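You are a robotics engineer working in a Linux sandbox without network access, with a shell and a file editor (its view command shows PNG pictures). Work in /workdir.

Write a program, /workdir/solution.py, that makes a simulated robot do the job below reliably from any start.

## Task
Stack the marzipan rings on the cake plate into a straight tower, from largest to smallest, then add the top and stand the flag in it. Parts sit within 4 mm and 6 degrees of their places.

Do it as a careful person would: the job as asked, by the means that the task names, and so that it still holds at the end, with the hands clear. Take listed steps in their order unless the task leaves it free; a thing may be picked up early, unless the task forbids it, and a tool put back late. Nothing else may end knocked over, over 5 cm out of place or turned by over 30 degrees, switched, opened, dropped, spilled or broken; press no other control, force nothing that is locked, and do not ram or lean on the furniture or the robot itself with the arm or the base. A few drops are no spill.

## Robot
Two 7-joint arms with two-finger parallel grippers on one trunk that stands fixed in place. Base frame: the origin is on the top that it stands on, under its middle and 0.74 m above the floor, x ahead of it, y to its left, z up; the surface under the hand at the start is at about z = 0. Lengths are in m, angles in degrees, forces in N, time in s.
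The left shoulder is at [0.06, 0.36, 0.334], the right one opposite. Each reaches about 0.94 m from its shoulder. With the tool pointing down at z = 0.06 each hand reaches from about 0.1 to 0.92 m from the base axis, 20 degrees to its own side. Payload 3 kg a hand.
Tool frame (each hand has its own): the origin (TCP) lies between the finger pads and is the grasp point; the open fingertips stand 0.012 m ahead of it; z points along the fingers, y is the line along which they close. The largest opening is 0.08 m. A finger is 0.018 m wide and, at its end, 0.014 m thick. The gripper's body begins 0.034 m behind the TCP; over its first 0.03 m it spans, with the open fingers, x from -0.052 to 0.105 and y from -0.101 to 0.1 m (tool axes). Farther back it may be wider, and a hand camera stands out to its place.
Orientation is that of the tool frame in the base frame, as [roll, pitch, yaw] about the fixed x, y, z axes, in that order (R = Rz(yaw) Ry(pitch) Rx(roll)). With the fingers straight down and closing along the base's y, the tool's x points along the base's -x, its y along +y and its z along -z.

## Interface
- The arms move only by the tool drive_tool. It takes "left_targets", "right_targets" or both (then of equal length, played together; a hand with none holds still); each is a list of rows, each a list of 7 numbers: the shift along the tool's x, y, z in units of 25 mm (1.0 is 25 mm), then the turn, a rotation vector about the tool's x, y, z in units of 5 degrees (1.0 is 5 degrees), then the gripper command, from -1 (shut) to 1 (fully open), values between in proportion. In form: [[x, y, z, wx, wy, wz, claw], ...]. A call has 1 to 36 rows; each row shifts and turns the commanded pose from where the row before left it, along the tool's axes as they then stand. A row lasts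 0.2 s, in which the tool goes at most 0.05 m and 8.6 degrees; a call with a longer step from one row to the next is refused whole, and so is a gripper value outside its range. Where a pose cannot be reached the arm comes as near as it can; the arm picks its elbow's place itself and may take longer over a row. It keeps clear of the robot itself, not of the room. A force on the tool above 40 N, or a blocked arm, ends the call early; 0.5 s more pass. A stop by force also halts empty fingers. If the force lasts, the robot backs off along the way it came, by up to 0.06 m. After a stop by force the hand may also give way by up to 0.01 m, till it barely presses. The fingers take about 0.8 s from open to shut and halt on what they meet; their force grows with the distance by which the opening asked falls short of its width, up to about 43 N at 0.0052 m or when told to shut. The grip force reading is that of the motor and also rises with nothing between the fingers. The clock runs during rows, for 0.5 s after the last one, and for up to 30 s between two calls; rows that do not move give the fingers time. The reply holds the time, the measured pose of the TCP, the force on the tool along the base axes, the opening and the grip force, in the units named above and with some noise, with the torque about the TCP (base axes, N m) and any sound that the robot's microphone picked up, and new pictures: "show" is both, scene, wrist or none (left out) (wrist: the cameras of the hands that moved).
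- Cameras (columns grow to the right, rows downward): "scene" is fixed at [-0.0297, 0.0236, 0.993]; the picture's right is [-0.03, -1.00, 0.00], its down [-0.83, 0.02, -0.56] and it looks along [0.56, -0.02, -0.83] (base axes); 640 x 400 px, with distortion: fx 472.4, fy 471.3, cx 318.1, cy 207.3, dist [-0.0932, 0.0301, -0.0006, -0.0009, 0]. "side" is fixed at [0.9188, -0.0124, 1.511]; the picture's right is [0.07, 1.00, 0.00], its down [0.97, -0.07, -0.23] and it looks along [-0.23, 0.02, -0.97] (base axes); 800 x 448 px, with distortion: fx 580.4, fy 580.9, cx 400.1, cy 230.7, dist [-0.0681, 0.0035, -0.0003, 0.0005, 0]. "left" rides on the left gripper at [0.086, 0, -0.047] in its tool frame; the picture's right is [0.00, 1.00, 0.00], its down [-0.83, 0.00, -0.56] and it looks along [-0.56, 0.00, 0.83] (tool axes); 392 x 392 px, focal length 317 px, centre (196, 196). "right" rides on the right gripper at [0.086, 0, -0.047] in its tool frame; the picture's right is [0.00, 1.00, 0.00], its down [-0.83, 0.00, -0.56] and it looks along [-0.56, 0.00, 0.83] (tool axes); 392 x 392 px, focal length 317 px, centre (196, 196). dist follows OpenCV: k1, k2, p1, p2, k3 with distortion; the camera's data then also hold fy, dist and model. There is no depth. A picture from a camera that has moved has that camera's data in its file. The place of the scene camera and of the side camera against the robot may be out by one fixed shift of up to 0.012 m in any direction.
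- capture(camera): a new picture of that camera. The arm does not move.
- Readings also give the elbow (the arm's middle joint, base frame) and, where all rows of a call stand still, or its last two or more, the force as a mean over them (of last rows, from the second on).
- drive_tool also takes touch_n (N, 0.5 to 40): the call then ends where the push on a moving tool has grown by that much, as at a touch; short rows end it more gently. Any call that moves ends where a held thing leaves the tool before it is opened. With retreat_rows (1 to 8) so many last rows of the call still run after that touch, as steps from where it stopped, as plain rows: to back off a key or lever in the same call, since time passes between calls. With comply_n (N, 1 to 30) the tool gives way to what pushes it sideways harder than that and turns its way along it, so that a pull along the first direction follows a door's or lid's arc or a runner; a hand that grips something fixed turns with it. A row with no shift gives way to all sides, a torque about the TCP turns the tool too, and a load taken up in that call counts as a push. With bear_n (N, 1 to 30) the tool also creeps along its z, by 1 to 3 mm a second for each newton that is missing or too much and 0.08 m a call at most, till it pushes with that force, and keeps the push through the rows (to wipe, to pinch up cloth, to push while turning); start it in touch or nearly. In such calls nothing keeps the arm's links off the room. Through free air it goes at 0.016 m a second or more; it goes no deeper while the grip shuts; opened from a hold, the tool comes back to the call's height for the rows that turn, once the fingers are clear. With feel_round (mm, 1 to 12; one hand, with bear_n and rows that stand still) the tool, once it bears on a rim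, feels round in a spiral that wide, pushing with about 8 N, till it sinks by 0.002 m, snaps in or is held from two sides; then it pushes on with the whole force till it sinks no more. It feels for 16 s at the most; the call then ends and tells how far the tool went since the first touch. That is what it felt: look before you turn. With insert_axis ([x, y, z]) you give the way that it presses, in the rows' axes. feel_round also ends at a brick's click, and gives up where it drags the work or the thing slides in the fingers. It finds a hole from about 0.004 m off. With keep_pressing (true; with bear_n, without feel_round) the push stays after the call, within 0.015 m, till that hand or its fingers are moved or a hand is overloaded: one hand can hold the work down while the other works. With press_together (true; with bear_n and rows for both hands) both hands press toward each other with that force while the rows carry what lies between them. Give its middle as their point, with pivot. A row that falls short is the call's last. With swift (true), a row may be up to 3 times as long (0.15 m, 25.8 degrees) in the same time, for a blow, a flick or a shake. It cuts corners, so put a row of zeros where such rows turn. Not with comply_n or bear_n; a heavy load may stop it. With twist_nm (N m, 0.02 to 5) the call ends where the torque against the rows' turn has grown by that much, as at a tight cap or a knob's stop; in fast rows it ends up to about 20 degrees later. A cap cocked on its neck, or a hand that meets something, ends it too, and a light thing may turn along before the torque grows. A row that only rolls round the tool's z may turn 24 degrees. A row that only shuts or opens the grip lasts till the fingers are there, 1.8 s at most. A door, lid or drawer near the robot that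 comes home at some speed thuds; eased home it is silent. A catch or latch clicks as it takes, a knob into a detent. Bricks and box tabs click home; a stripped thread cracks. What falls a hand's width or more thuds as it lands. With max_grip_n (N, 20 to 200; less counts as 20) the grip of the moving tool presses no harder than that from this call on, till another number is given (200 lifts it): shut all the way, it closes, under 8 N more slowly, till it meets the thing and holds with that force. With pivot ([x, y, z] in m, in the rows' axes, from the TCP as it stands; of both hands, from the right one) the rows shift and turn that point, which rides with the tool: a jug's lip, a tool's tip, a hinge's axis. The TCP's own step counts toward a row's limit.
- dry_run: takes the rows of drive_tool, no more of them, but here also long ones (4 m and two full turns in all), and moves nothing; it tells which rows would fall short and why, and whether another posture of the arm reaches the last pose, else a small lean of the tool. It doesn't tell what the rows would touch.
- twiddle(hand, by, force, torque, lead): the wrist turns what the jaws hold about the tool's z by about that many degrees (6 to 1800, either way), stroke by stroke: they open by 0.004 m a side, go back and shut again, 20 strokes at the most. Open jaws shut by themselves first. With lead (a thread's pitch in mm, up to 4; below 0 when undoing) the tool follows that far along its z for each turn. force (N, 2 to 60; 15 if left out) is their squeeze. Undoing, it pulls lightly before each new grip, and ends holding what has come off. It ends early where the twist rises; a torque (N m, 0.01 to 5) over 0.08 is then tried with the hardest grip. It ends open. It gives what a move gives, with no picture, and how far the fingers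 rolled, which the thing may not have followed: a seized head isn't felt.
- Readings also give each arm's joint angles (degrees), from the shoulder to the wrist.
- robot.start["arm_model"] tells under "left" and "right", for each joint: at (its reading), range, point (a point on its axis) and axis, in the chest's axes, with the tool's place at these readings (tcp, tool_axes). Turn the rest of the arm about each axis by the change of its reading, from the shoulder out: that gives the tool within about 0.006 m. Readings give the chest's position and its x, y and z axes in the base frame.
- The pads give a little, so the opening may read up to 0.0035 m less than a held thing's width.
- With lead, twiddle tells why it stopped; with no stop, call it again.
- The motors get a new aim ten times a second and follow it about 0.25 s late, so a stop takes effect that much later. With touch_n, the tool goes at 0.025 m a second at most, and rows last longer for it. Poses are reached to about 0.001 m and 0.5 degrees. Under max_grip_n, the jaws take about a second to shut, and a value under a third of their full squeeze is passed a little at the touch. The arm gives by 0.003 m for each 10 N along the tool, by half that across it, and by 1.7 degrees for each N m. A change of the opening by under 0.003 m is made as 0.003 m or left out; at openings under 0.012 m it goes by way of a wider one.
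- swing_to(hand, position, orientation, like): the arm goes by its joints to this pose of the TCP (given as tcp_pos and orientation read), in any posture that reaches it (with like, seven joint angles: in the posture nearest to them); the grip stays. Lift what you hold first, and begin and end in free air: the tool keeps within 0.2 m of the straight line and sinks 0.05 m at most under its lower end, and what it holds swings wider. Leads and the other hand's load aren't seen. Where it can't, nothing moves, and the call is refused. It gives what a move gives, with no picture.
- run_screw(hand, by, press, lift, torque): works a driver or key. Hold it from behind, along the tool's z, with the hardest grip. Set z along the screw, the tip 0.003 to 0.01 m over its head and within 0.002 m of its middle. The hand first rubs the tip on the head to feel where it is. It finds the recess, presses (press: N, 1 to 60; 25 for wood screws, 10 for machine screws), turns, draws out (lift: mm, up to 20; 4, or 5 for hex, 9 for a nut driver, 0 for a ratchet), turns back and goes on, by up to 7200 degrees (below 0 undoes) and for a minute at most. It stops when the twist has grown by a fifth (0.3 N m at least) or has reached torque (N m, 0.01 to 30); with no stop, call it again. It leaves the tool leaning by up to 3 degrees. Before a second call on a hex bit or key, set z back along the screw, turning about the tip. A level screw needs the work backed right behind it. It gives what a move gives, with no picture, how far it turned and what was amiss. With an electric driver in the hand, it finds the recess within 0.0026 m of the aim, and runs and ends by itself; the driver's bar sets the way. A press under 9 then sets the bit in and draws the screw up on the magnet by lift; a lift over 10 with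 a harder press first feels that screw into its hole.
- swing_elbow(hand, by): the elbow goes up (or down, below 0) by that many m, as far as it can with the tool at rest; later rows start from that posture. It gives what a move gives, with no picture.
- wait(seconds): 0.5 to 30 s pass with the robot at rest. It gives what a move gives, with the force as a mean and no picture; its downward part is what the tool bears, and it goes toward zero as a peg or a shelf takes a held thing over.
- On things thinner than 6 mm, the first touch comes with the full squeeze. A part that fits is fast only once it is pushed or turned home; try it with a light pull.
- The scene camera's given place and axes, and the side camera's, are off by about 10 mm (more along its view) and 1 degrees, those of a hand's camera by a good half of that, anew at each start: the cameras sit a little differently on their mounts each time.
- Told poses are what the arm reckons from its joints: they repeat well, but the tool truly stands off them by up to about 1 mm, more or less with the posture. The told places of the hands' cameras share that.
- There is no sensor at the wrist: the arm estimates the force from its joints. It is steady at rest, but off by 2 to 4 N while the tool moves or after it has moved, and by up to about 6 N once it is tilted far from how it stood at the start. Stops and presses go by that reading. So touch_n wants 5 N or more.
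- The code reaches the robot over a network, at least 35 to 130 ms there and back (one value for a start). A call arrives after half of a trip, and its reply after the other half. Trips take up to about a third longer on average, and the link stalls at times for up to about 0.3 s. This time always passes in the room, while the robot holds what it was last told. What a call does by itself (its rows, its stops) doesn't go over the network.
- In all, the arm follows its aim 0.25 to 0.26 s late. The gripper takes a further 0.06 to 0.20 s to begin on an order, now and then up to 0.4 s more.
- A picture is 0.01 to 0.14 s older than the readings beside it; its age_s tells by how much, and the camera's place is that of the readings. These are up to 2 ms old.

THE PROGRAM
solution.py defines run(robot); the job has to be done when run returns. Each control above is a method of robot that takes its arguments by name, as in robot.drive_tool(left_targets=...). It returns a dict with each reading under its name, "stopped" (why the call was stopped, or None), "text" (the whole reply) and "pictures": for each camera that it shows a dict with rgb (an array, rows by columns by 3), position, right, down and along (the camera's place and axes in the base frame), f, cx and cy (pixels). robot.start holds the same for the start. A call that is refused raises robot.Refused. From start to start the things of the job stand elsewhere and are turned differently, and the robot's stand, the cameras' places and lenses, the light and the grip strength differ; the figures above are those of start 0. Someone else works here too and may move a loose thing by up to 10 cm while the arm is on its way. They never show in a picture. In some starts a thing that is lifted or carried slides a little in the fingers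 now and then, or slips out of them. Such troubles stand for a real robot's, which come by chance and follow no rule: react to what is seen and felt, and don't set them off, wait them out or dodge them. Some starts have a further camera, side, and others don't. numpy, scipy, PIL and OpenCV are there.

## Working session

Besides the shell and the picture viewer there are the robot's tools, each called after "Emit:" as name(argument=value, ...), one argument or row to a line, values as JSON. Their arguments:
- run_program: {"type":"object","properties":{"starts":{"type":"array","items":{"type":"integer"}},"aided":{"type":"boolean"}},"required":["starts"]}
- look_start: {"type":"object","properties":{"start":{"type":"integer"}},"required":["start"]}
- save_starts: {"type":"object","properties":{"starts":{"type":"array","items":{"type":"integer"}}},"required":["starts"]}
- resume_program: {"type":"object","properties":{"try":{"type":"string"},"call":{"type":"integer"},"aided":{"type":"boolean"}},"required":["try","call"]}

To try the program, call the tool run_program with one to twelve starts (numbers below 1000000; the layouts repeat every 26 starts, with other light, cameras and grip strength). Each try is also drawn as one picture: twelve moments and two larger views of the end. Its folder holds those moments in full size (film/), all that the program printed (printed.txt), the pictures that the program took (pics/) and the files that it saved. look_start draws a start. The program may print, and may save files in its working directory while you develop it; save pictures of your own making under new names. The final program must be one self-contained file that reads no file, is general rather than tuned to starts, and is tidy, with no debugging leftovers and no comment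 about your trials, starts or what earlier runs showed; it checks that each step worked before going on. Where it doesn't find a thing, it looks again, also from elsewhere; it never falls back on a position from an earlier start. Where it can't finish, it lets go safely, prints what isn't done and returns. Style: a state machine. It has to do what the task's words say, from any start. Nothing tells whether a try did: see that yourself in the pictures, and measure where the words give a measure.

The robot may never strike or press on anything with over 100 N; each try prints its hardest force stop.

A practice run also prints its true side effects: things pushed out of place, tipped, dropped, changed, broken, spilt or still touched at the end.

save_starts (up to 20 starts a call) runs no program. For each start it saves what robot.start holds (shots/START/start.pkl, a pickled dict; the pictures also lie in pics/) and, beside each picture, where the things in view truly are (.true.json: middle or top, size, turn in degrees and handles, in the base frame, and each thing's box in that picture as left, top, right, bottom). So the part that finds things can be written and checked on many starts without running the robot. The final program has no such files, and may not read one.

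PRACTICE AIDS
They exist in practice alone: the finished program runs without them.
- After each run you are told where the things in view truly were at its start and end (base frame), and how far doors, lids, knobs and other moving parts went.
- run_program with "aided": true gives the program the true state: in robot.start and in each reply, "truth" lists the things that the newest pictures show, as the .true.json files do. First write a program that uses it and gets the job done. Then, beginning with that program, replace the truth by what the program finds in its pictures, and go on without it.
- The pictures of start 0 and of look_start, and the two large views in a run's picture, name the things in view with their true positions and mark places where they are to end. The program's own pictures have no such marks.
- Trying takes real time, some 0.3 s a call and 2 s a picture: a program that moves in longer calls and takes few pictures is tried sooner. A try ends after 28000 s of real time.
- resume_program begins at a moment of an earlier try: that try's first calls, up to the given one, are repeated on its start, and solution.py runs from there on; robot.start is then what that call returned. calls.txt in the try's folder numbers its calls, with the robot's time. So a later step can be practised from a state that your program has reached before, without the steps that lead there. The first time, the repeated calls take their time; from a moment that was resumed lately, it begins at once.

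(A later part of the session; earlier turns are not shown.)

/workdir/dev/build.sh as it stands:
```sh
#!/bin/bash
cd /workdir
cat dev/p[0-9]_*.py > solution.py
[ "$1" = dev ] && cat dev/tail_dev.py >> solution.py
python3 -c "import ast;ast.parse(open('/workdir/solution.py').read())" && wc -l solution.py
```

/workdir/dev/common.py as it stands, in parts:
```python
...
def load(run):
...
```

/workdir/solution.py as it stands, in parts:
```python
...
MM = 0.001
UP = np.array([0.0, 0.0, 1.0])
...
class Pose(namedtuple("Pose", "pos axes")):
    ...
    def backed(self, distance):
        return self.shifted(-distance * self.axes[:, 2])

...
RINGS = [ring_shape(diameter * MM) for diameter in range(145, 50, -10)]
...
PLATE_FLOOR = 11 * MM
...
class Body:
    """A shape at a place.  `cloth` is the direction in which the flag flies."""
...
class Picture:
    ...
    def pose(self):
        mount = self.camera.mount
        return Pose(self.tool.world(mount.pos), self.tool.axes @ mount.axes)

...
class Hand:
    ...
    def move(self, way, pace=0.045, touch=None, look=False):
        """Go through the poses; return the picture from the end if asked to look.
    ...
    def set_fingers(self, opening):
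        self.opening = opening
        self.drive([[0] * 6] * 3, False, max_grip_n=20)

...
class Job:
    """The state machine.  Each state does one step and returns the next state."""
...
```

```bash
cd /workdir && dev/build.sh && cat >> solution.py <<'EOF'


import pickle, random
def run(robot):
    rng = random.Random(5); data = []
    def note(h, tag, mm, r):
        data.append((tag, mm, r['time_s'], r[h + '_finger_gap'] * 1000, r[h + '_grasp_force'], r['stopped']))
        return r
    def cmd(h, tag, mms, wig=0):
        rows = [[0, 0, wig * (-1) ** i, 0, 0, 0, 2 * mm / 80 - 1] for i, mm in enumerate(mms)]
        return note(h, tag, mms[-1], robot.drive_tool(**{h + '_targets': rows}, show='none', max_grip_n=20))
    modes = [('light34', 34, 17.2, 0), ('light24', 24, 17.2, 0), ('mid34', 34, 16.2, 0), ('mid22', 22, 16.2, 0), ('deep34', 34, 15, 0),
             ('shut', 34, 0, 0), ('lightwig', 27, 17.0, 0.02), ('short', 20.6, 17.2, 0), ('a65', 72, 62, 0), ('a55', 62, 52, 0), ('top', 50, 39.8, 0)]
    def grasp(self):
        hand = self.hand; h = hand.name
        hand.move([self.grip], touch=8)
        tag, wide, to, wig = modes[len(self.tower)]
        for i in range(14):
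            cmd(h, 'open', [wide])
            r = cmd(h, tag, [round(to + rng.uniform(-.2, .2), 2) if to else 0] * (4 if wig else 2), wig)
            if r[h + '_grasp_force'] > 8: note(h, 'wait', 0, robot.wait(seconds=0.6))
        hand.set_fingers(wide * MM + 4 * MM)
        hand.move([hand.pose.backed(0.04)])
        self.loose.pop(self.shape)
        self.tower.append(Body(self.shape, self.plate.pos + PLATE_FLOOR * UP))
        pickle.dump(data, open('grip.pkl', 'wb'))
        return self.choose if len(self.tower) < 11 else None
    Job.grasp = grasp
    Job.see_plate = lambda self, p: None
    Job(robot).run()
EOF
```

```text
1395 solution.py
```

Emit:
run_program(
  starts=[0,1,9,2],
)

```text
start 0: the program ran to its end; ended at 670 s after 439 calls; force stops 0; side effects: rc ring0 broken; rc ring1 broken; rc ring6 broken; rc ring7 broken; rc ring9 broken; picture: runs/011_start0/film.png
truly, at the start (base frame, m): blue-rimmed cake plate middle [0.465, -0.006, 0.02], turned 90.0 degrees; marzipan ring middle [0.384, -0.417, 0.018], turned 97.0 degrees; marzipan ring middle [0.42, 0.179, 0.02], turned 90.0 degrees; marzipan ring middle [0.649, -0.418, 0.018], turned 159.0 degrees; marzipan ring middle [0.337, 0.388, 0.018], turned 23.0 degrees; marzipan ring middle [0.399, -0.197, 0.02], turned -11.0 degrees; marzipan ring middle [0.541, 0.434, 0.017], turned -63.0 degrees; marzipan ring middle [0.517, -0.171, 0.02], turned -93.0 degrees; marzipan ring middle [0.586, 0.223, 0.02], turned 90.0 degrees; marzipan ring middle [0.659, -0.161, 0.02], turned -85.0 degrees; marzipan ring middle [0.675, 0.15, 0.02], turned 128.0 degrees; marzipan top middle [0.657, -0.069, 0.024], turned -156.0 degrees; cake flag middle [0.635, 0.064, 0.064],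 turned 90.0 degrees; cake board middle [0.51, -0.006, 0.013], turned 90.0 degrees
truly, at the end (base frame, m): blue-rimmed cake plate middle [0.465, -0.006, 0.02], turned 90.0 degrees; marzipan ring middle [0.383, -0.417, 0.02], turned 97.0 degrees; marzipan ring middle [0.421, 0.179, 0.02], turned 89.0 degrees; marzipan ring middle [0.648, -0.419, 0.018], turned 158.0 degrees; marzipan ring middle [0.337, 0.388, 0.017], turned 26.0 degrees; marzipan ring middle [0.399, -0.197, 0.02], turned -10.0 degrees; marzipan ring middle [0.591, 0.466, 0.014], turned -72.0 degrees; marzipan ring middle [0.517, -0.171, 0.02], turned -92.0 degrees; marzipan ring middle [0.585, 0.222, 0.02], turned 89.0 degrees; marzipan ring middle [0.659, -0.161, 0.02], turned -86.0 degrees; marzipan ring middle [0.675, 0.15, 0.02], turned 128.0 degrees; marzipan top middle [0.656, -0.069, 0.024], turned -155.0 degrees; cake flag middle [0.635, 0.064, 0.064], turned 90.0 degrees; cake board middle [0.51, -0.006, 0.013], turned 90.0 degrees
95 mm ring: the two views of it disagree

start 1: the program ran to its end; ended at 758 s after 436 calls; force stops 0; side effects: rc ring6 broken; rc ring9 broken; picture: runs/011_start1/film.png
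truly, at the start (base frame, m): blue-rimmed cake plate middle [0.515, -0.005, 0.02], turned 91.0 degrees; marzipan ring middle [0.481, -0.44, 0.019], turned 3.0 degrees; marzipan ring middle [0.468, 0.18, 0.02], turned 91.0 degrees; marzipan ring middle [0.674, -0.332, 0.02], turned -6.0 degrees; marzipan ring middle [0.366, 0.354, 0.017], turned 123.0 degrees; marzipan ring middle [0.492, -0.193, 0.02], turned -168.0 degrees; marzipan ring middle [0.645, 0.381, 0.02], turned 84.0 degrees; marzipan ring middle [0.617, -0.209, 0.02], turned 91.0 degrees; marzipan ring middle [0.617, 0.262, 0.02], turned 33.0 degrees; marzipan ring middle [0.725, -0.142, 0.02], turned -7.0 degrees; marzipan ring middle [0.66, 0.142, 0.02], turned 165.0 degrees; marzipan top middle [0.739, -0.043, 0.021], turned -67.0 degrees; cake flag middle [0.684, 0.068, 0.064], turned 91.0 degrees; cake board middle [0.56, -0.004, 0.013], turned 91.0 degrees; ring cake leaflet middle [0.246, -0.084, 0.133], turned 86.0 degrees
truly, at the end (base frame, m): blue-rimmed cake plate middle [0.515, -0.005, 0.02], turned 91.0 degrees; marzipan ring middle [0.481, -0.441, 0.019], turned 2.0 degrees; marzipan ring middle [0.468, 0.18, 0.02], turned 90.0 degrees; marzipan ring middle [0.673, -0.332, 0.02], turned -6.0 degrees; marzipan ring middle [0.364, 0.352, 0.016], turned 125.0 degrees; marzipan ring middle [0.493, -0.194, 0.02], turned -167.0 degrees; marzipan ring middle [0.645, 0.381, 0.02], turned 83.0 degrees; marzipan ring middle [0.617, -0.21, 0.02], turned 92.0 degrees; marzipan ring middle [0.618, 0.263, 0.02], turned 33.0 degrees; marzipan ring middle [0.726, -0.142, 0.02], turned -6.0 degrees; marzipan ring middle [0.66, 0.142, 0.02], turned 164.0 degrees; marzipan top middle [0.741, -0.043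, 0.02], turned -67.0 degrees; cake flag middle [0.684, 0.068, 0.064], turned 91.0 degrees
145 mm ring: the views of the plate disagree
top: it is no longer where it was
Not done: top, flag
the top was not found

start 9: the program ran to its end; ended at 590 s after 401 calls; force stops 0; side effects: none; picture: runs/011_start9/film.png
truly, at the start (base frame, m): blue-rimmed cake plate middle [0.467, -0.003, 0.02], turned 90.0 degrees; marzipan ring middle [0.363, -0.366, 0.02], turned -32.0 degrees; marzipan ring middle [0.421, 0.182, 0.02], turned 90.0 degrees; marzipan ring middle [0.631, -0.408, 0.02], turned 59.0 degrees; marzipan ring middle [0.373, 0.382, 0.02], turned 44.0 degrees; marzipan ring middle [0.407, -0.173, 0.02], turned -176.0 degrees; marzipan ring middle [0.621, 0.405, 0.02], turned -53.0 degrees; marzipan ring middle [0.569, -0.207, 0.02], turned 90.0 degrees; marzipan ring middle [0.579, 0.25, 0.02], turned -142.0 degrees; marzipan ring middle [0.638, -0.127, 0.02], turned 90.0 degrees; marzipan ring middle [0.678, 0.217, 0.02], turned -1.0 degrees; marzipan top middle [0.675, -0.031, 0.024], turned -122.0 degrees; cake flag middle [0.637, 0.07, 0.064], turned 90.0 degrees; cake board middle [0.512, -0.003, 0.013], turned 90.0 degrees
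truly, at the end (base frame, m): blue-rimmed cake plate middle [0.467, -0.003, 0.02], turned 90.0 degrees; marzipan ring middle [0.363, -0.365, 0.02], turned -33.0 degrees; marzipan ring middle [0.421, 0.182, 0.02], turned 90.0 degrees; marzipan ring middle [0.632, -0.408, 0.02], turned 58.0 degrees; marzipan ring middle [0.374, 0.382, 0.02], turned 44.0 degrees; marzipan ring middle [0.407, -0.174, 0.02], turned -176.0 degrees; marzipan ring middle [0.622, 0.405, 0.02], turned -52.0 degrees; marzipan ring middle [0.57, -0.207, 0.02], turned 90.0 degrees; marzipan ring middle [0.579, 0.25, 0.02], turned -142.0 degrees; marzipan ring middle [0.638, -0.127, 0.02], turned 90.0 degrees; marzipan ring middle [0.677, 0.216, 0.02], turned -3.0 degrees; marzipan top middle [0.676, -0.031, 0.024], turned -121.0 degrees; cake flag middle [0.637, 0.07, 0.064], turned 90.0 degrees; cake board middle [0.512, -0.003, 0.013], turned 90.0 degrees
truly, parts that move: settle lid turns from 0 (shut) to 97 (open) degrees: -0 at the start, -0 to -0 on the way, -0 at the end

start 2: the program ran to its end; ended at 608 s after 425 calls; force stops 0; side effects: rc ring0 broken; picture: runs/011_start2/film.png
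truly, at the start (base frame, m): blue-rimmed cake plate middle [0.479, -0.021, 0.02], turned 90.0 degrees; marzipan ring middle [0.39, -0.403, 0.02], turned 104.0 degrees; marzipan ring middle [0.435, 0.164, 0.02], turned 90.0 degrees; marzipan ring middle [0.642, -0.45, 0.02], turned 106.0 degrees; marzipan ring middle [0.494, 0.415, 0.018], turned -136.0 degrees; marzipan ring middle [0.429, -0.233, 0.02], turned -16.0 degrees; marzipan ring middle [0.648, 0.363, 0.02], turned -9.0 degrees; marzipan ring middle [0.6, -0.245, 0.02], turned -2.0 degrees; marzipan ring middle [0.576, 0.229, 0.02], turned -178.0 degrees; marzipan ring middle [0.648, -0.147, 0.02], turned 90.0 degrees; marzipan ring middle [0.679, 0.151, 0.02], turned -18.0 degrees; marzipan top middle [0.591, 0.107, 0.024], turned 83.0 degrees; cake flag middle [0.65, 0.049, 0.064], turned 90.0 degrees; cake board middle [0.524, -0.021, 0.013], turned 90.0 degrees; ring cake leaflet middle [0.228, -0.038, 0.133], turned 87.0 degrees
truly, at the end (base frame, m): blue-rimmed cake plate middle [0.479, -0.021, 0.02], turned 90.0 degrees; marzipan ring middle [0.39, -0.402, 0.02], turned 103.0 degrees; marzipan ring middle [0.435, 0.164, 0.02], turned 90.0 degrees; marzipan ring middle [0.643, -0.449, 0.02], turned 107.0 degrees; marzipan ring middle [0.493, 0.416, 0.018], turned -135.0 degrees; marzipan ring middle [0.429, -0.233, 0.02], turned -16.0 degrees; marzipan ring middle [0.65, 0.363, 0.02], turned -8.0 degrees; marzipan ring middle [0.599, -0.245, 0.02], turned -2.0 degrees; marzipan ring middle [0.574, 0.228, 0.02], turned -178.0 degrees; marzipan ring middle [0.648, -0.072, 0.02], turned 77.0 degrees; marzipan ring middle [0.679, 0.151, 0.02], turned -16.0 degrees; marzipan top middle [0.59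, 0.106, 0.024], turned 84.0 degrees; cake flag middle [0.65, 0.049, 0.064], turned 90.0 degrees; cake board middle [0.524, -0.021, 0.013], turned 90.0 degrees; ring cake leaflet middle [0.228, -0.038, 0.133], turned 87.0 degrees; long mould side middle [0.5, 0.223, -0.357], turned -90.0 degrees
65 mm ring: the two views of it disagree
```

```bash
cd /workdir && python3 - <<'EOF'
import pickle,numpy as np
for s in (0,1,9,2):
    d=pickle.load(open(f'runs/011_start{s}/grip.pkl','rb'))
    print('== start',s)
    tags=[]
    for x in d:
        if x[0] not in tags+['open','wait']: tags.append(x[0])
    for tag in tags:
        print(tag,' '.join(f"{x[1]:.1f}:{x[3]:.1f},{x[4]:.0f}" +(f"~{d[i+1][4]:.0f}" if i+1<len(d) and d[i+1][0]=='wait' and abs(d[i+1][4]-x[4])>1.5 else '')+f"({x[2]-d[i-1][2]:.1f})"+('!' if x[5] else '') for i,x in enumerate(d) if x[0]==tag))
EOF
```

```text
== start 0
light34 17.2:17.7,1(5.8) 17.3:15.4,37~0(1.8)! 17.3:17.3,0(1.5) 17.4:17.3,0(1.7) 17.3:17.3,0(1.7) 17.4:17.3,0(1.7) 17.0:16.9,0(1.7) 17.2:16.9,1(1.5) 17.4:16.9,0(1.5) 17.3:17.3,0(1.8) 17.4:17.3,0(1.7) 17.1:18.4,0(1.5) 17.2:16.7,0(1.6) 17.1:18.4,0(1.6)
light24 17.2:17.9,4(1.2) 17.2:17.9,5(1.2) 17.0:17.9,4(1.2) 17.1:17.9,4(1.2) 17.1:16.9,43~6(1.2) 17.4:17.3,0(1.1) 17.3:17.3,0(1.2) 17.1:17.5,0(1.2) 17.3:16.9,0(1.2) 17.1:16.9,0(1.2) 17.2:17.5,0(1.2) 17.1:16.9,0(1.1) 17.0:17.3,0(1.1) 17.4:17.3,0(1.1)
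mid34 16.1:16.9,9(1.9) 16.1:17.3,8(2.5) 16.4:18.1,0(1.8) 16.4:17.3,6(1.8) 16.1:17.3,7(1.6) 16.4:17.1,8~6(2.3) 16.2:18.1,0(1.7) 16.3:17.1,9(2.2) 16.1:17.3,6(1.8) 16.4:17.3,8(2.3) 16.3:17.3,9(2.3) 16.4:18.1,0(1.7) 16.4:17.3,8(2.2) 16.1:17.3,8(2.3)
mid22 16.1:16.9,5(2.0) 16.1:17.1,9(1.7) 16.1:16.9,9(1.4) 16.0:16.9,7(1.9) 16.1:17.1,9(1.2) 16.2:16.9,8(1.4) 16.0:17.1,9(1.1) 16.3:16.9,8(1.4) 16.1:16.9,9(1.3) 16.1:16.9,8(1.4) 16.3:17.1,9~42(1.1) 16.2:16.5,7(1.7) 16.1:17.7,0(1.2) 16.2:17.7,0(1.2)
deep34 15.1:16.7,15(1.8) 14.8:16.5,17(2.6) 15.2:16.7,14(2.0) 14.8:16.5,13(2.5) 15.1:16.7,14(1.7) 15.1:16.7,13(2.0) 14.8:16.5,16(2.3) 15.1:16.7,14(2.0) 14.9:16.7,14(1.9) 15.0:16.7,12(2.5) 14.8:16.5,17(1.7) 14.8:16.5,14(2.9) 14.9:16.5,13(2.4) 15.2:16.7,13(2.0)
shut 0.0:16.5,18(2.0) 0.0:16.5,17(1.9) 0.0:16.7,18(2.0) 0.0:16.7,18(1.9) 0.0:16.7,17(2.0) 0.0:16.7,18(1.9) 0.0:16.7,17(2.0) 0.0:16.7,17(1.9) 0.0:16.7,17(2.0) 0.0:16.7,18(1.9) 0.0:16.7,18(2.0) 0.0:16.7,17(1.9) 0.0:16.7,17(2.0) 0.0:16.7,18(1.9)
lightwig 16.9:17.9,8(1.9) 17.1:17.9,8(1.7) 17.2:15.4,43~39(2.8)! 17.2:16.7,0(1.7) 16.9:16.5,0(1.7) 16.9:16.5,0(2.2) 17.0:16.7,0(1.7) 17.1:17.7,0(1.7) 16.8:18.6,0(1.7) 17.1:18.6,0(1.7) 17.1:18.6,0(1.7) 17.1:18.6,0(1.7) 16.8:16.1,1(2.1) 17.2:16.1,0(1.8)
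short 17.0:17.9,9(0.9) 17.1:17.9,9(1.0) 17.2:18.2,6(0.9) 17.4:14.8,40~0(1.6)! 17.1:16.9,0(1.0) 17.4:16.9,0(1.0) 17.2:16.9,0(1.0) 17.1:16.9,0(0.9) 17.1:16.9,0(0.9) 17.1:16.9,0(1.0) 17.0:16.9,0(1.0) 17.1:16.9,0(1.0) 17.3:16.9,0(1.0) 17.4:16.9,0(0.9)
a65 61.9:61.6,0(1.3)! 61.8:61.9,2(1.4) 62.2:61.6,1(1.9) 62.0:62.1,2(1.2) 62.0:61.6,2(2.1) 61.9:63.5,0(1.3) 62.0:63.6,0(1.3) 62.1:62.3,1(1.3) 62.0:62.3,1(1.3) 62.0:61.9,1(1.8) 61.8:61.4,2(1.8) 62.2:61.7,2(1.9) 61.8:61.7,2(1.4) 62.0:61.7,1(1.6)
a55 52.1:47.7,22~0(1.3)! 51.9:51.3,1(1.8) 52.1:51.3,1(1.9) 52.2:51.5,0(1.9) 52.0:52.1,0(1.4) 52.1:51.3,1(1.9) 51.8:51.9,0(1.2) 52.0:51.7,0(1.3) 51.9:53.6,0(1.3) 52.1:52.4,0(1.3) 51.9:51.5,0(1.8) 52.0:51.7,0(1.1) 52.2:54.0,0(1.1) 52.1:52.2,0(1.2)
top 40.0:40.3,1(1.3) 39.8:39.9,2(1.3) 39.8:39.0,6(1.1) 39.9:39.7,3(1.9) 39.8:39.5,4(1.9) 39.7:39.0,6(1.4) 39.8:39.7,3(2.0)! 39.7:39.5,3(1.9) 39.8:39.5,4(1.7) 40.0:41.6,0(1.4) 40.0:40.5,2(1.1) 39.9:39.7,3(1.8) 39.8:40.1,2(1.3) 39.7:39.7,2(1.8)!
== start 1
light34 17.2:17.4,1(2.0) 17.3:18.6,0(1.6) 17.3:17.0,1(1.7) 17.4:17.0,0(1.8) 17.3:17.4,0(2.0) 17.4:17.4,0(1.8) 17.0:17.4,0(1.8) 17.2:17.4,0(1.7) 17.4:17.4,0(2.1) 17.3:17.4,0(1.7) 17.4:17.4,0(1.8) 17.1:17.4,0(1.8) 17.2:17.4,0(2.0) 17.1:18.9,0(2.0)
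light24 17.2:17.4,5(1.4) 17.2:17.7,5(1.2) 17.0:17.7,4(1.7) 17.1:17.7,5(1.2) 17.1:17.7,4(1.7) 17.4:17.7,2(1.6) 17.3:17.7,3(1.2) 17.1:17.7,4(1.2) 17.3:17.7,3(1.2) 17.1:17.7,2(1.0) 17.2:17.7,4(1.1) 17.1:17.7,3(1.1) 17.0:17.7,4(1.9) 17.4:17.7,4(1.5)
mid34 16.1:17.4,9(2.0) 16.1:17.7,8(1.5) 16.4:17.7,8(2.3) 16.4:17.4,10~8(1.8) 16.1:17.7,6(2.0) 16.4:17.4,8(2.2) 16.2:17.7,10(2.2) 16.3:17.7,10(1.7) 16.1:17.4,8(2.0) 16.4:17.4,9(2.3) 16.3:17.4,8(1.7) 16.4:17.4,16~6(2.0) 16.4:17.7,5(2.0) 16.1:17.7,7(1.6)
mid22 16.1:17.4,6(1.2) 16.1:17.4,8(1.7) 16.1:17.4,8(1.3) 16.0:17.4,8(1.2) 16.1:17.4,8(1.4) 16.2:17.4,8(1.5) 16.0:17.4,8(1.5) 16.3:17.4,9(1.4) 16.1:17.4,8(1.4) 16.1:17.4,8(1.0) 16.3:17.4,8(1.4) 16.2:17.4,8(1.4) 16.1:17.4,8(1.5) 16.2:17.7,6(1.2)
deep34 15.1:17.0,13(1.7) 14.8:17.0,12(2.2) 15.2:17.0,14(2.2) 14.8:17.0,14(1.9) 15.1:17.0,11(1.9) 15.1:17.0,13(1.9) 14.8:17.0,12(2.0) 15.1:17.0,12(2.0) 14.9:17.0,13(1.9) 15.0:17.0,12(2.1) 14.8:17.0,14(2.2) 14.8:17.0,13(2.0) 14.9:17.0,13(2.0) 15.2:17.0,12(2.0)
shut 0.0:16.4,18(2.3) 0.0:16.4,18(1.9) 0.0:16.4,17(2.0) 0.0:16.4,16(2.4) 0.0:16.4,17(2.1) 0.0:16.4,19(2.0) 0.0:16.4,17(2.0) 0.0:16.4,17(2.1) 0.0:16.4,17(1.9) 0.0:16.4,18(2.6) 0.0:16.4,16~20(2.6) 0.0:16.4,18(1.9) 0.0:16.4,17(2.2) 0.0:16.4,18(2.2)
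lightwig 16.9:17.7,6(1.6) 17.1:18.0,5(2.0) 17.2:18.0,4(1.8) 17.2:17.7,4(2.6) 16.9:17.0,3(2.1)! 16.9:17.0,4(2.0)! 17.0:16.7,4(2.2) 17.1:17.4,1(1.5) 16.8:17.0,2(1.7) 17.1:17.0,2(2.1) 17.1:17.0,3(1.8) 17.1:17.0,4(1.8) 16.8:17.0,3(1.7) 17.2:18.9,0(1.7)
short 17.0:18.3,6(1.0) 17.1:18.3,4(1.0) 17.2:18.3,4(1.2) 17.4:18.3,4(1.1) 17.1:18.3,5(1.6) 17.4:15.2,40~0(1.6)! 17.2:17.4,0(0.9) 17.1:17.4,0(1.0) 17.1:17.4,0(1.0) 17.1:17.4,0(1.0) 17.0:17.4,0(0.9) 17.1:17.4,0(0.9) 17.3:17.4,0(0.9) 17.4:17.4,0(0.9)
a65 61.9:62.6,5(1.2) 61.8:62.3,6(1.4) 62.2:62.3,6(2.0)! 62.0:62.3,6(1.6) 62.0:62.3,6(1.5) 61.9:62.3,6(1.4) 62.0:62.3,6(1.4) 62.1:63.2,4(1.3) 62.0:62.3,6(1.5) 62.0:62.3,6(1.7) 61.8:62.6,5(1.5) 62.2:62.6,5(1.8) 61.8:57.7,22~1(1.7)! 62.0:62.3,0(1.3)
a55 52.1:52.7,5(1.6) 51.9:52.4,5(1.4) 52.1:52.7,4(1.3) 52.2:52.7,4(1.9) 52.0:52.4,5(1.8) 52.1:48.0,4(1.6)! 51.8:51.5,0(1.4) 52.0:53.6,0(1.6) 51.9:53.6,0(1.3) 52.1:53.6,0(1.5) 51.9:52.1,0(1.3) 52.0:52.4,0(1.2) 52.2:51.2,0(1.9) 52.1:51.2,0(1.9)
== start 9
light34 17.2:16.4,21(1.6)! 17.3:17.6,1(1.2) 17.3:17.6,0(6.0) 17.4:17.6,0(1.2) 17.3:17.6,0(1.5) 17.4:17.6,0(1.2) 17.0:17.4,2(1.4) 17.2:17.6,0(5.8) 17.4:17.6,0(1.3) 17.3:17.6,0(1.2) 17.4:17.6,0(1.4) 17.1:17.6,2(1.3) 17.2:17.6,0(1.2) 17.1:16.0,19(1.4)!
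light24 17.2:18.2,2(1.3) 17.2:18.0,2(1.2) 17.0:18.0,2(1.2) 17.1:18.0,2(1.3) 17.1:18.0,1(1.2) 17.4:18.0,2(1.4) 17.3:18.0,2(1.2) 17.1:18.0,2(1.2) 17.3:18.0,2(1.2) 17.1:18.0,3(1.2) 17.2:18.0,2(1.3) 17.1:18.0,2(1.2) 17.0:18.0,2(1.2) 17.4:18.0,2(1.4)
mid34 16.1:18.0,4(1.2) 16.1:18.0,4(1.4) 16.4:18.0,5(1.4) 16.4:18.0,4(1.2) 16.1:18.0,4(1.2) 16.4:17.8,4(1.4) 16.2:17.8,4(1.4) 16.3:18.0,5(1.2) 16.1:17.8,4(1.4) 16.4:17.8,4(1.3) 16.3:17.8,4(1.4) 16.4:17.8,5(1.2) 16.4:17.8,6(1.2) 16.1:17.8,4(1.3)
mid22 16.1:18.0,3(1.2) 16.1:17.8,4(1.2) 16.1:17.8,4(1.2) 16.0:17.8,4(1.2) 16.1:17.8,4(1.2) 16.2:17.8,4(1.3) 16.0:17.8,5(1.4) 16.3:17.8,4(1.2) 16.1:17.8,4(1.2) 16.1:17.8,4(1.2) 16.3:17.6,5(1.2) 16.2:17.8,5(1.4) 16.1:17.8,4(1.3) 16.2:17.8,4(1.2)
deep34 15.1:17.6,6(1.3) 14.8:17.6,6(1.2) 15.2:17.6,5(1.4) 14.8:17.6,7(1.2) 15.1:17.6,6(1.3) 15.1:17.6,6(1.2) 14.8:17.4,8(1.4) 15.1:17.6,6(1.3) 14.9:17.6,6(1.2) 15.0:17.6,6(1.2) 14.8:17.6,7(1.2) 14.8:17.6,7(1.3) 14.9:17.6,7(1.2) 15.2:17.6,6(1.4)
shut 0.0:16.4,21(1.5) 0.0:16.4,21(1.2) 0.0:16.4,20(1.4) 0.0:16.4,21(1.4) 0.0:16.4,22(1.4) 0.0:16.4,21(1.2) 0.0:16.4,21(1.4) 0.0:16.4,21(1.4) 0.0:16.4,22(1.4) 0.0:16.4,21(1.4) 0.0:16.4,22(1.2) 0.0:16.4,21(1.2) 0.0:16.4,21(1.4) 0.0:16.4,21(1.4)
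lightwig 16.9:18.0,4(2.2) 17.1:18.4,3(1.6) 17.2:18.4,2(1.6) 17.2:18.4,2(1.6) 16.9:18.0,4(1.7) 16.9:18.4,3(1.6) 17.0:18.4,2(1.6) 17.1:18.4,2(1.6) 16.8:18.0,4(1.8) 17.1:18.4,3(1.6) 17.1:18.4,2(1.7) 17.1:18.4,2(1.6) 16.8:18.0,3(1.8) 17.2:18.4,2(1.6)
short 17.0:18.4,3(1.0) 17.1:18.4,4(1.8) 17.2:18.6,3(1.0) 17.4:18.6,2(1.2) 17.1:18.4,4(1.2) 17.4:18.6,2(1.2) 17.2:18.4,4(1.7) 17.1:18.6,2(1.0) 17.1:18.4,4(1.8) 17.1:18.6,3(1.0) 17.0:18.4,4(1.2) 17.1:18.4,4(1.7) 17.3:18.6,3(1.0) 17.4:18.6,2(1.2)
a65 61.9:62.8,4(1.2) 61.8:63.2,4(1.2) 62.2:63.6,2(1.2) 62.0:63.2,4(1.2) 62.0:63.4,3(1.2) 61.9:63.2,3(1.2) 62.0:63.4,3(1.3) 62.1:63.6,3(1.2) 62.0:63.2,4(1.2) 62.0:63.4,2(1.2) 61.8:63.2,3(1.2) 62.2:63.4,4(1.2) 61.8:63.2,3(1.4) 62.0:63.4,3(1.2)
a55 52.1:53.2,3(1.2) 51.9:53.2,2(1.2) 52.1:53.2,2(1.2) 52.2:53.2,3(1.3) 52.0:53.2,2(1.2) 52.1:53.2,2(1.2) 51.8:52.8,3(2.2) 52.0:53.0,2(1.3) 51.9:53.2,2(1.2) 52.1:53.2,2(1.2) 51.9:53.2,2(1.2) 52.0:53.2,2(1.2) 52.2:53.2,2(1.2) 52.1:53.2,2(1.2)
top 40.0:40.8,2(1.2) 39.8:40.8,2(1.2) 39.8:40.8,2(1.2) 39.9:40.8,2(1.2) 39.8:40.8,2(1.6) 39.7:40.8,2(1.2) 39.8:40.8,2(1.2) 39.7:40.8,2(1.2) 39.8:40.8,2(1.2) 40.0:40.8,2(1.3) 40.0:40.8,2(1.2) 39.9:40.8,2(1.2) 39.8:40.8,3(1.3) 39.7:40.8,3(1.2)
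== start 2
light34 17.2:16.4,28(2.1)! 17.3:17.1,0(1.4) 17.3:17.1,0(1.4) 17.4:17.1,0(1.4) 17.3:17.5,0(1.4) 17.4:17.5,0(1.3) 17.0:17.5,0(1.3) 17.2:17.5,0(1.4) 17.4:17.5,0(1.4) 17.3:17.5,0(1.4) 17.4:17.5,0(1.4) 17.1:17.5,0(1.3) 17.2:17.5,0(1.3) 17.1:17.5,0(1.6)
light24 17.2:17.8,3(1.2) 17.2:17.8,3(1.2) 17.0:17.8,3(1.1) 17.1:17.8,3(1.1) 17.1:17.8,2(1.1) 17.4:17.8,3(1.2) 17.3:17.8,3(1.2) 17.1:17.8,3(1.2) 17.3:17.8,3(1.1) 17.1:17.8,3(1.1) 17.2:17.8,2(1.1) 17.1:17.8,3(1.2) 17.0:17.8,3(1.2) 17.4:17.8,3(1.2)
mid34 16.1:17.5,5(1.4) 16.1:17.5,4(1.5) 16.4:17.1,10~5(1.4) 16.4:17.5,4(1.4) 16.1:17.5,8(1.3) 16.4:17.5,3(1.5) 16.2:17.1,11~5(1.6) 16.3:17.5,4(1.3) 16.1:17.1,7(1.3) 16.4:17.5,3(1.4) 16.3:17.5,4(1.4) 16.4:17.1,5(1.9) 16.4:17.5,4(1.4) 16.1:17.5,7(1.3)
mid22 16.1:17.5,7(1.4) 16.1:17.5,7(1.3) 16.1:17.5,6(1.3) 16.0:17.5,6(1.3) 16.1:17.5,7(1.2) 16.2:17.5,7(1.2) 16.0:17.5,6(1.3) 16.3:17.5,7(1.1) 16.1:17.5,7(1.1) 16.1:17.5,7(1.4) 16.3:17.1,5(1.7) 16.2:17.5,7(1.1) 16.1:17.5,7(1.2) 16.2:17.5,6(1.4)
deep34 15.1:17.1,10(1.5) 14.8:17.1,12(1.6) 15.2:17.1,10(1.6) 14.8:17.1,12(1.6) 15.1:17.1,9(1.8) 15.1:17.1,10(1.5) 14.8:17.1,12(1.6) 15.1:17.1,10(1.6) 14.9:17.1,12(1.5) 15.0:17.1,10(1.6) 14.8:17.1,12(1.6) 14.8:17.1,12(1.5) 14.9:17.1,10(1.6) 15.2:17.1,10(1.8)
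shut 0.0:16.8,15(2.1) 0.0:16.8,16(2.1) 0.0:16.8,16(2.2) 0.0:16.4,16(1.6) 0.0:16.4,17(1.8) 0.0:16.8,15(2.0) 0.0:16.8,15(2.1) 0.0:16.8,15(2.1) 0.0:16.4,17(1.6) 0.0:16.8,15(2.0) 0.0:16.8,15(2.1) 0.0:16.8,15(2.1) 0.0:16.8,15(2.0) 0.0:16.4,17(1.5)
lightwig 16.9:18.2,5(1.6) 17.1:17.8,6(2.1) 17.2:18.2,4(1.5) 17.2:18.2,2(2.1) 16.9:17.8,5(2.1) 16.9:18.2,4(1.9) 17.0:17.8,6(2.1) 17.1:18.2,4(1.5) 16.8:17.8,7(1.5) 17.1:18.2,3(1.5) 17.1:17.8,6(2.1) 17.1:18.2,3(1.6) 16.8:17.8,6(1.5) 17.2:18.2,3(1.5)
short 17.0:18.2,7(1.0) 17.1:18.2,7(1.1) 17.2:18.5,4(1.0) 17.4:18.2,5(1.7) 17.1:18.5,7(0.9) 17.4:18.5,3(0.9) 17.2:18.2,7(1.2) 17.1:18.5,4(1.0) 17.1:18.2,7(1.1) 17.1:18.2,6(1.1) 17.0:18.2,7(1.4) 17.1:18.2,7(1.2) 17.3:18.5,4(0.9) 17.4:18.2,6(1.7)
a65 61.9:62.3,5(1.4) 61.8:62.6,4(1.3) 62.2:59.5,20~2(1.4)! 62.0:62.6,2(1.1) 62.0:62.6,2(1.3) 61.9:62.6,3(1.3) 62.0:62.6,3(1.7) 62.1:62.6,3(1.7) 62.0:62.6,3(1.6) 62.0:62.6,3(1.7) 61.8:62.6,3(1.2) 62.2:59.2,18~3(1.3)! 61.8:62.6,3(1.1) 62.0:62.6,2(1.2)
a55 52.1:53.2,3(1.2) 51.9:52.8,4(1.2) 52.1:53.2,3(1.2) 52.2:52.8,4(1.1) 52.0:53.2,2(1.1) 52.1:53.2,3(1.1) 51.8:52.8,4(1.2) 52.0:53.2,3(1.2) 51.9:52.5,5(1.2) 52.1:53.2,3(1.2) 51.9:52.8,3(1.1) 52.0:52.8,4(1.2) 52.2:52.8,3(1.2) 52.1:52.8,2(1.3)
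top 40.0:40.9,3(1.2) 39.8:40.9,3(1.1) 39.8:40.3,11~21(1.1) 39.9:37.8,22(1.4) 39.8:40.3,3(1.2) 39.7:40.3,3(1.2) 39.8:37.8,22(1.2) 39.7:40.3,2(1.2) 39.8:40.3,2(1.2) 40.0:37.8,21(1.2) 40.0:40.3,2(1.2) 39.9:40.3,2(1.2) 39.8:37.8,21(1.3)! 39.7:40.3,3(1.1)
```

```bash
cd /workdir && dev/build.sh && cat >> solution.py <<'EOF'


import pickle, random
def run(robot):
    data = []
    def note(h, tag, mm, r):
        data.append((tag, mm, r['time_s'], r[h + '_finger_gap'] * 1000, r[h + '_grasp_force'], r['stopped']))
        return r
    def cmd(h, tag, mm):
        return note(h, tag, mm, robot.drive_tool(**{h + '_targets': [[0] * 6 + [2 * mm / 80 - 1]] * 2}, show='none', max_grip_n=20))
    modes = {7: ('w75', 34, [14.8, 14.8, 0]), 8: ('a65', 79, [57, 57, 54, 0]), 9: ('a55', 69, [47.5, 47.5, 45, 0]), 10: ('top', 56, [36.5, 36.5, 0])}
    def grasp(self):
        hand = self.hand; h = hand.name
        hand.move([self.grip], touch=8)
        tag, wide, tos = modes[len(self.tower)]
        for to in tos:
            cmd(h, tag, to)
            for k in (1, 4, 6): note(h, 'wait', 0, robot.wait(seconds=k))
            cmd(h, 'open', wide)
        hand.move([hand.pose.backed(0.04)])
        self.loose.pop(self.shape)
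        self.tower.append(Body(self.shape, self.plate.pos + PLATE_FLOOR * UP))
        pickle.dump(data, open('grip.pkl', 'wb'))
        return self.choose if len(self.tower) < 11 else None
    choose = Job.choose
    def skip(self):
        if not self.uncalibrated and not self.tower:
            self.tower = [Body(s, self.plate.pos + PLATE_FLOOR * UP) for s in RINGS[:7]]
        return choose(self)
    Job.choose = skip
    Job.grasp = grasp
    Job.see_plate = lambda self, p: None
    Job(robot).run()
EOF
```

```text
1395 solution.py
```

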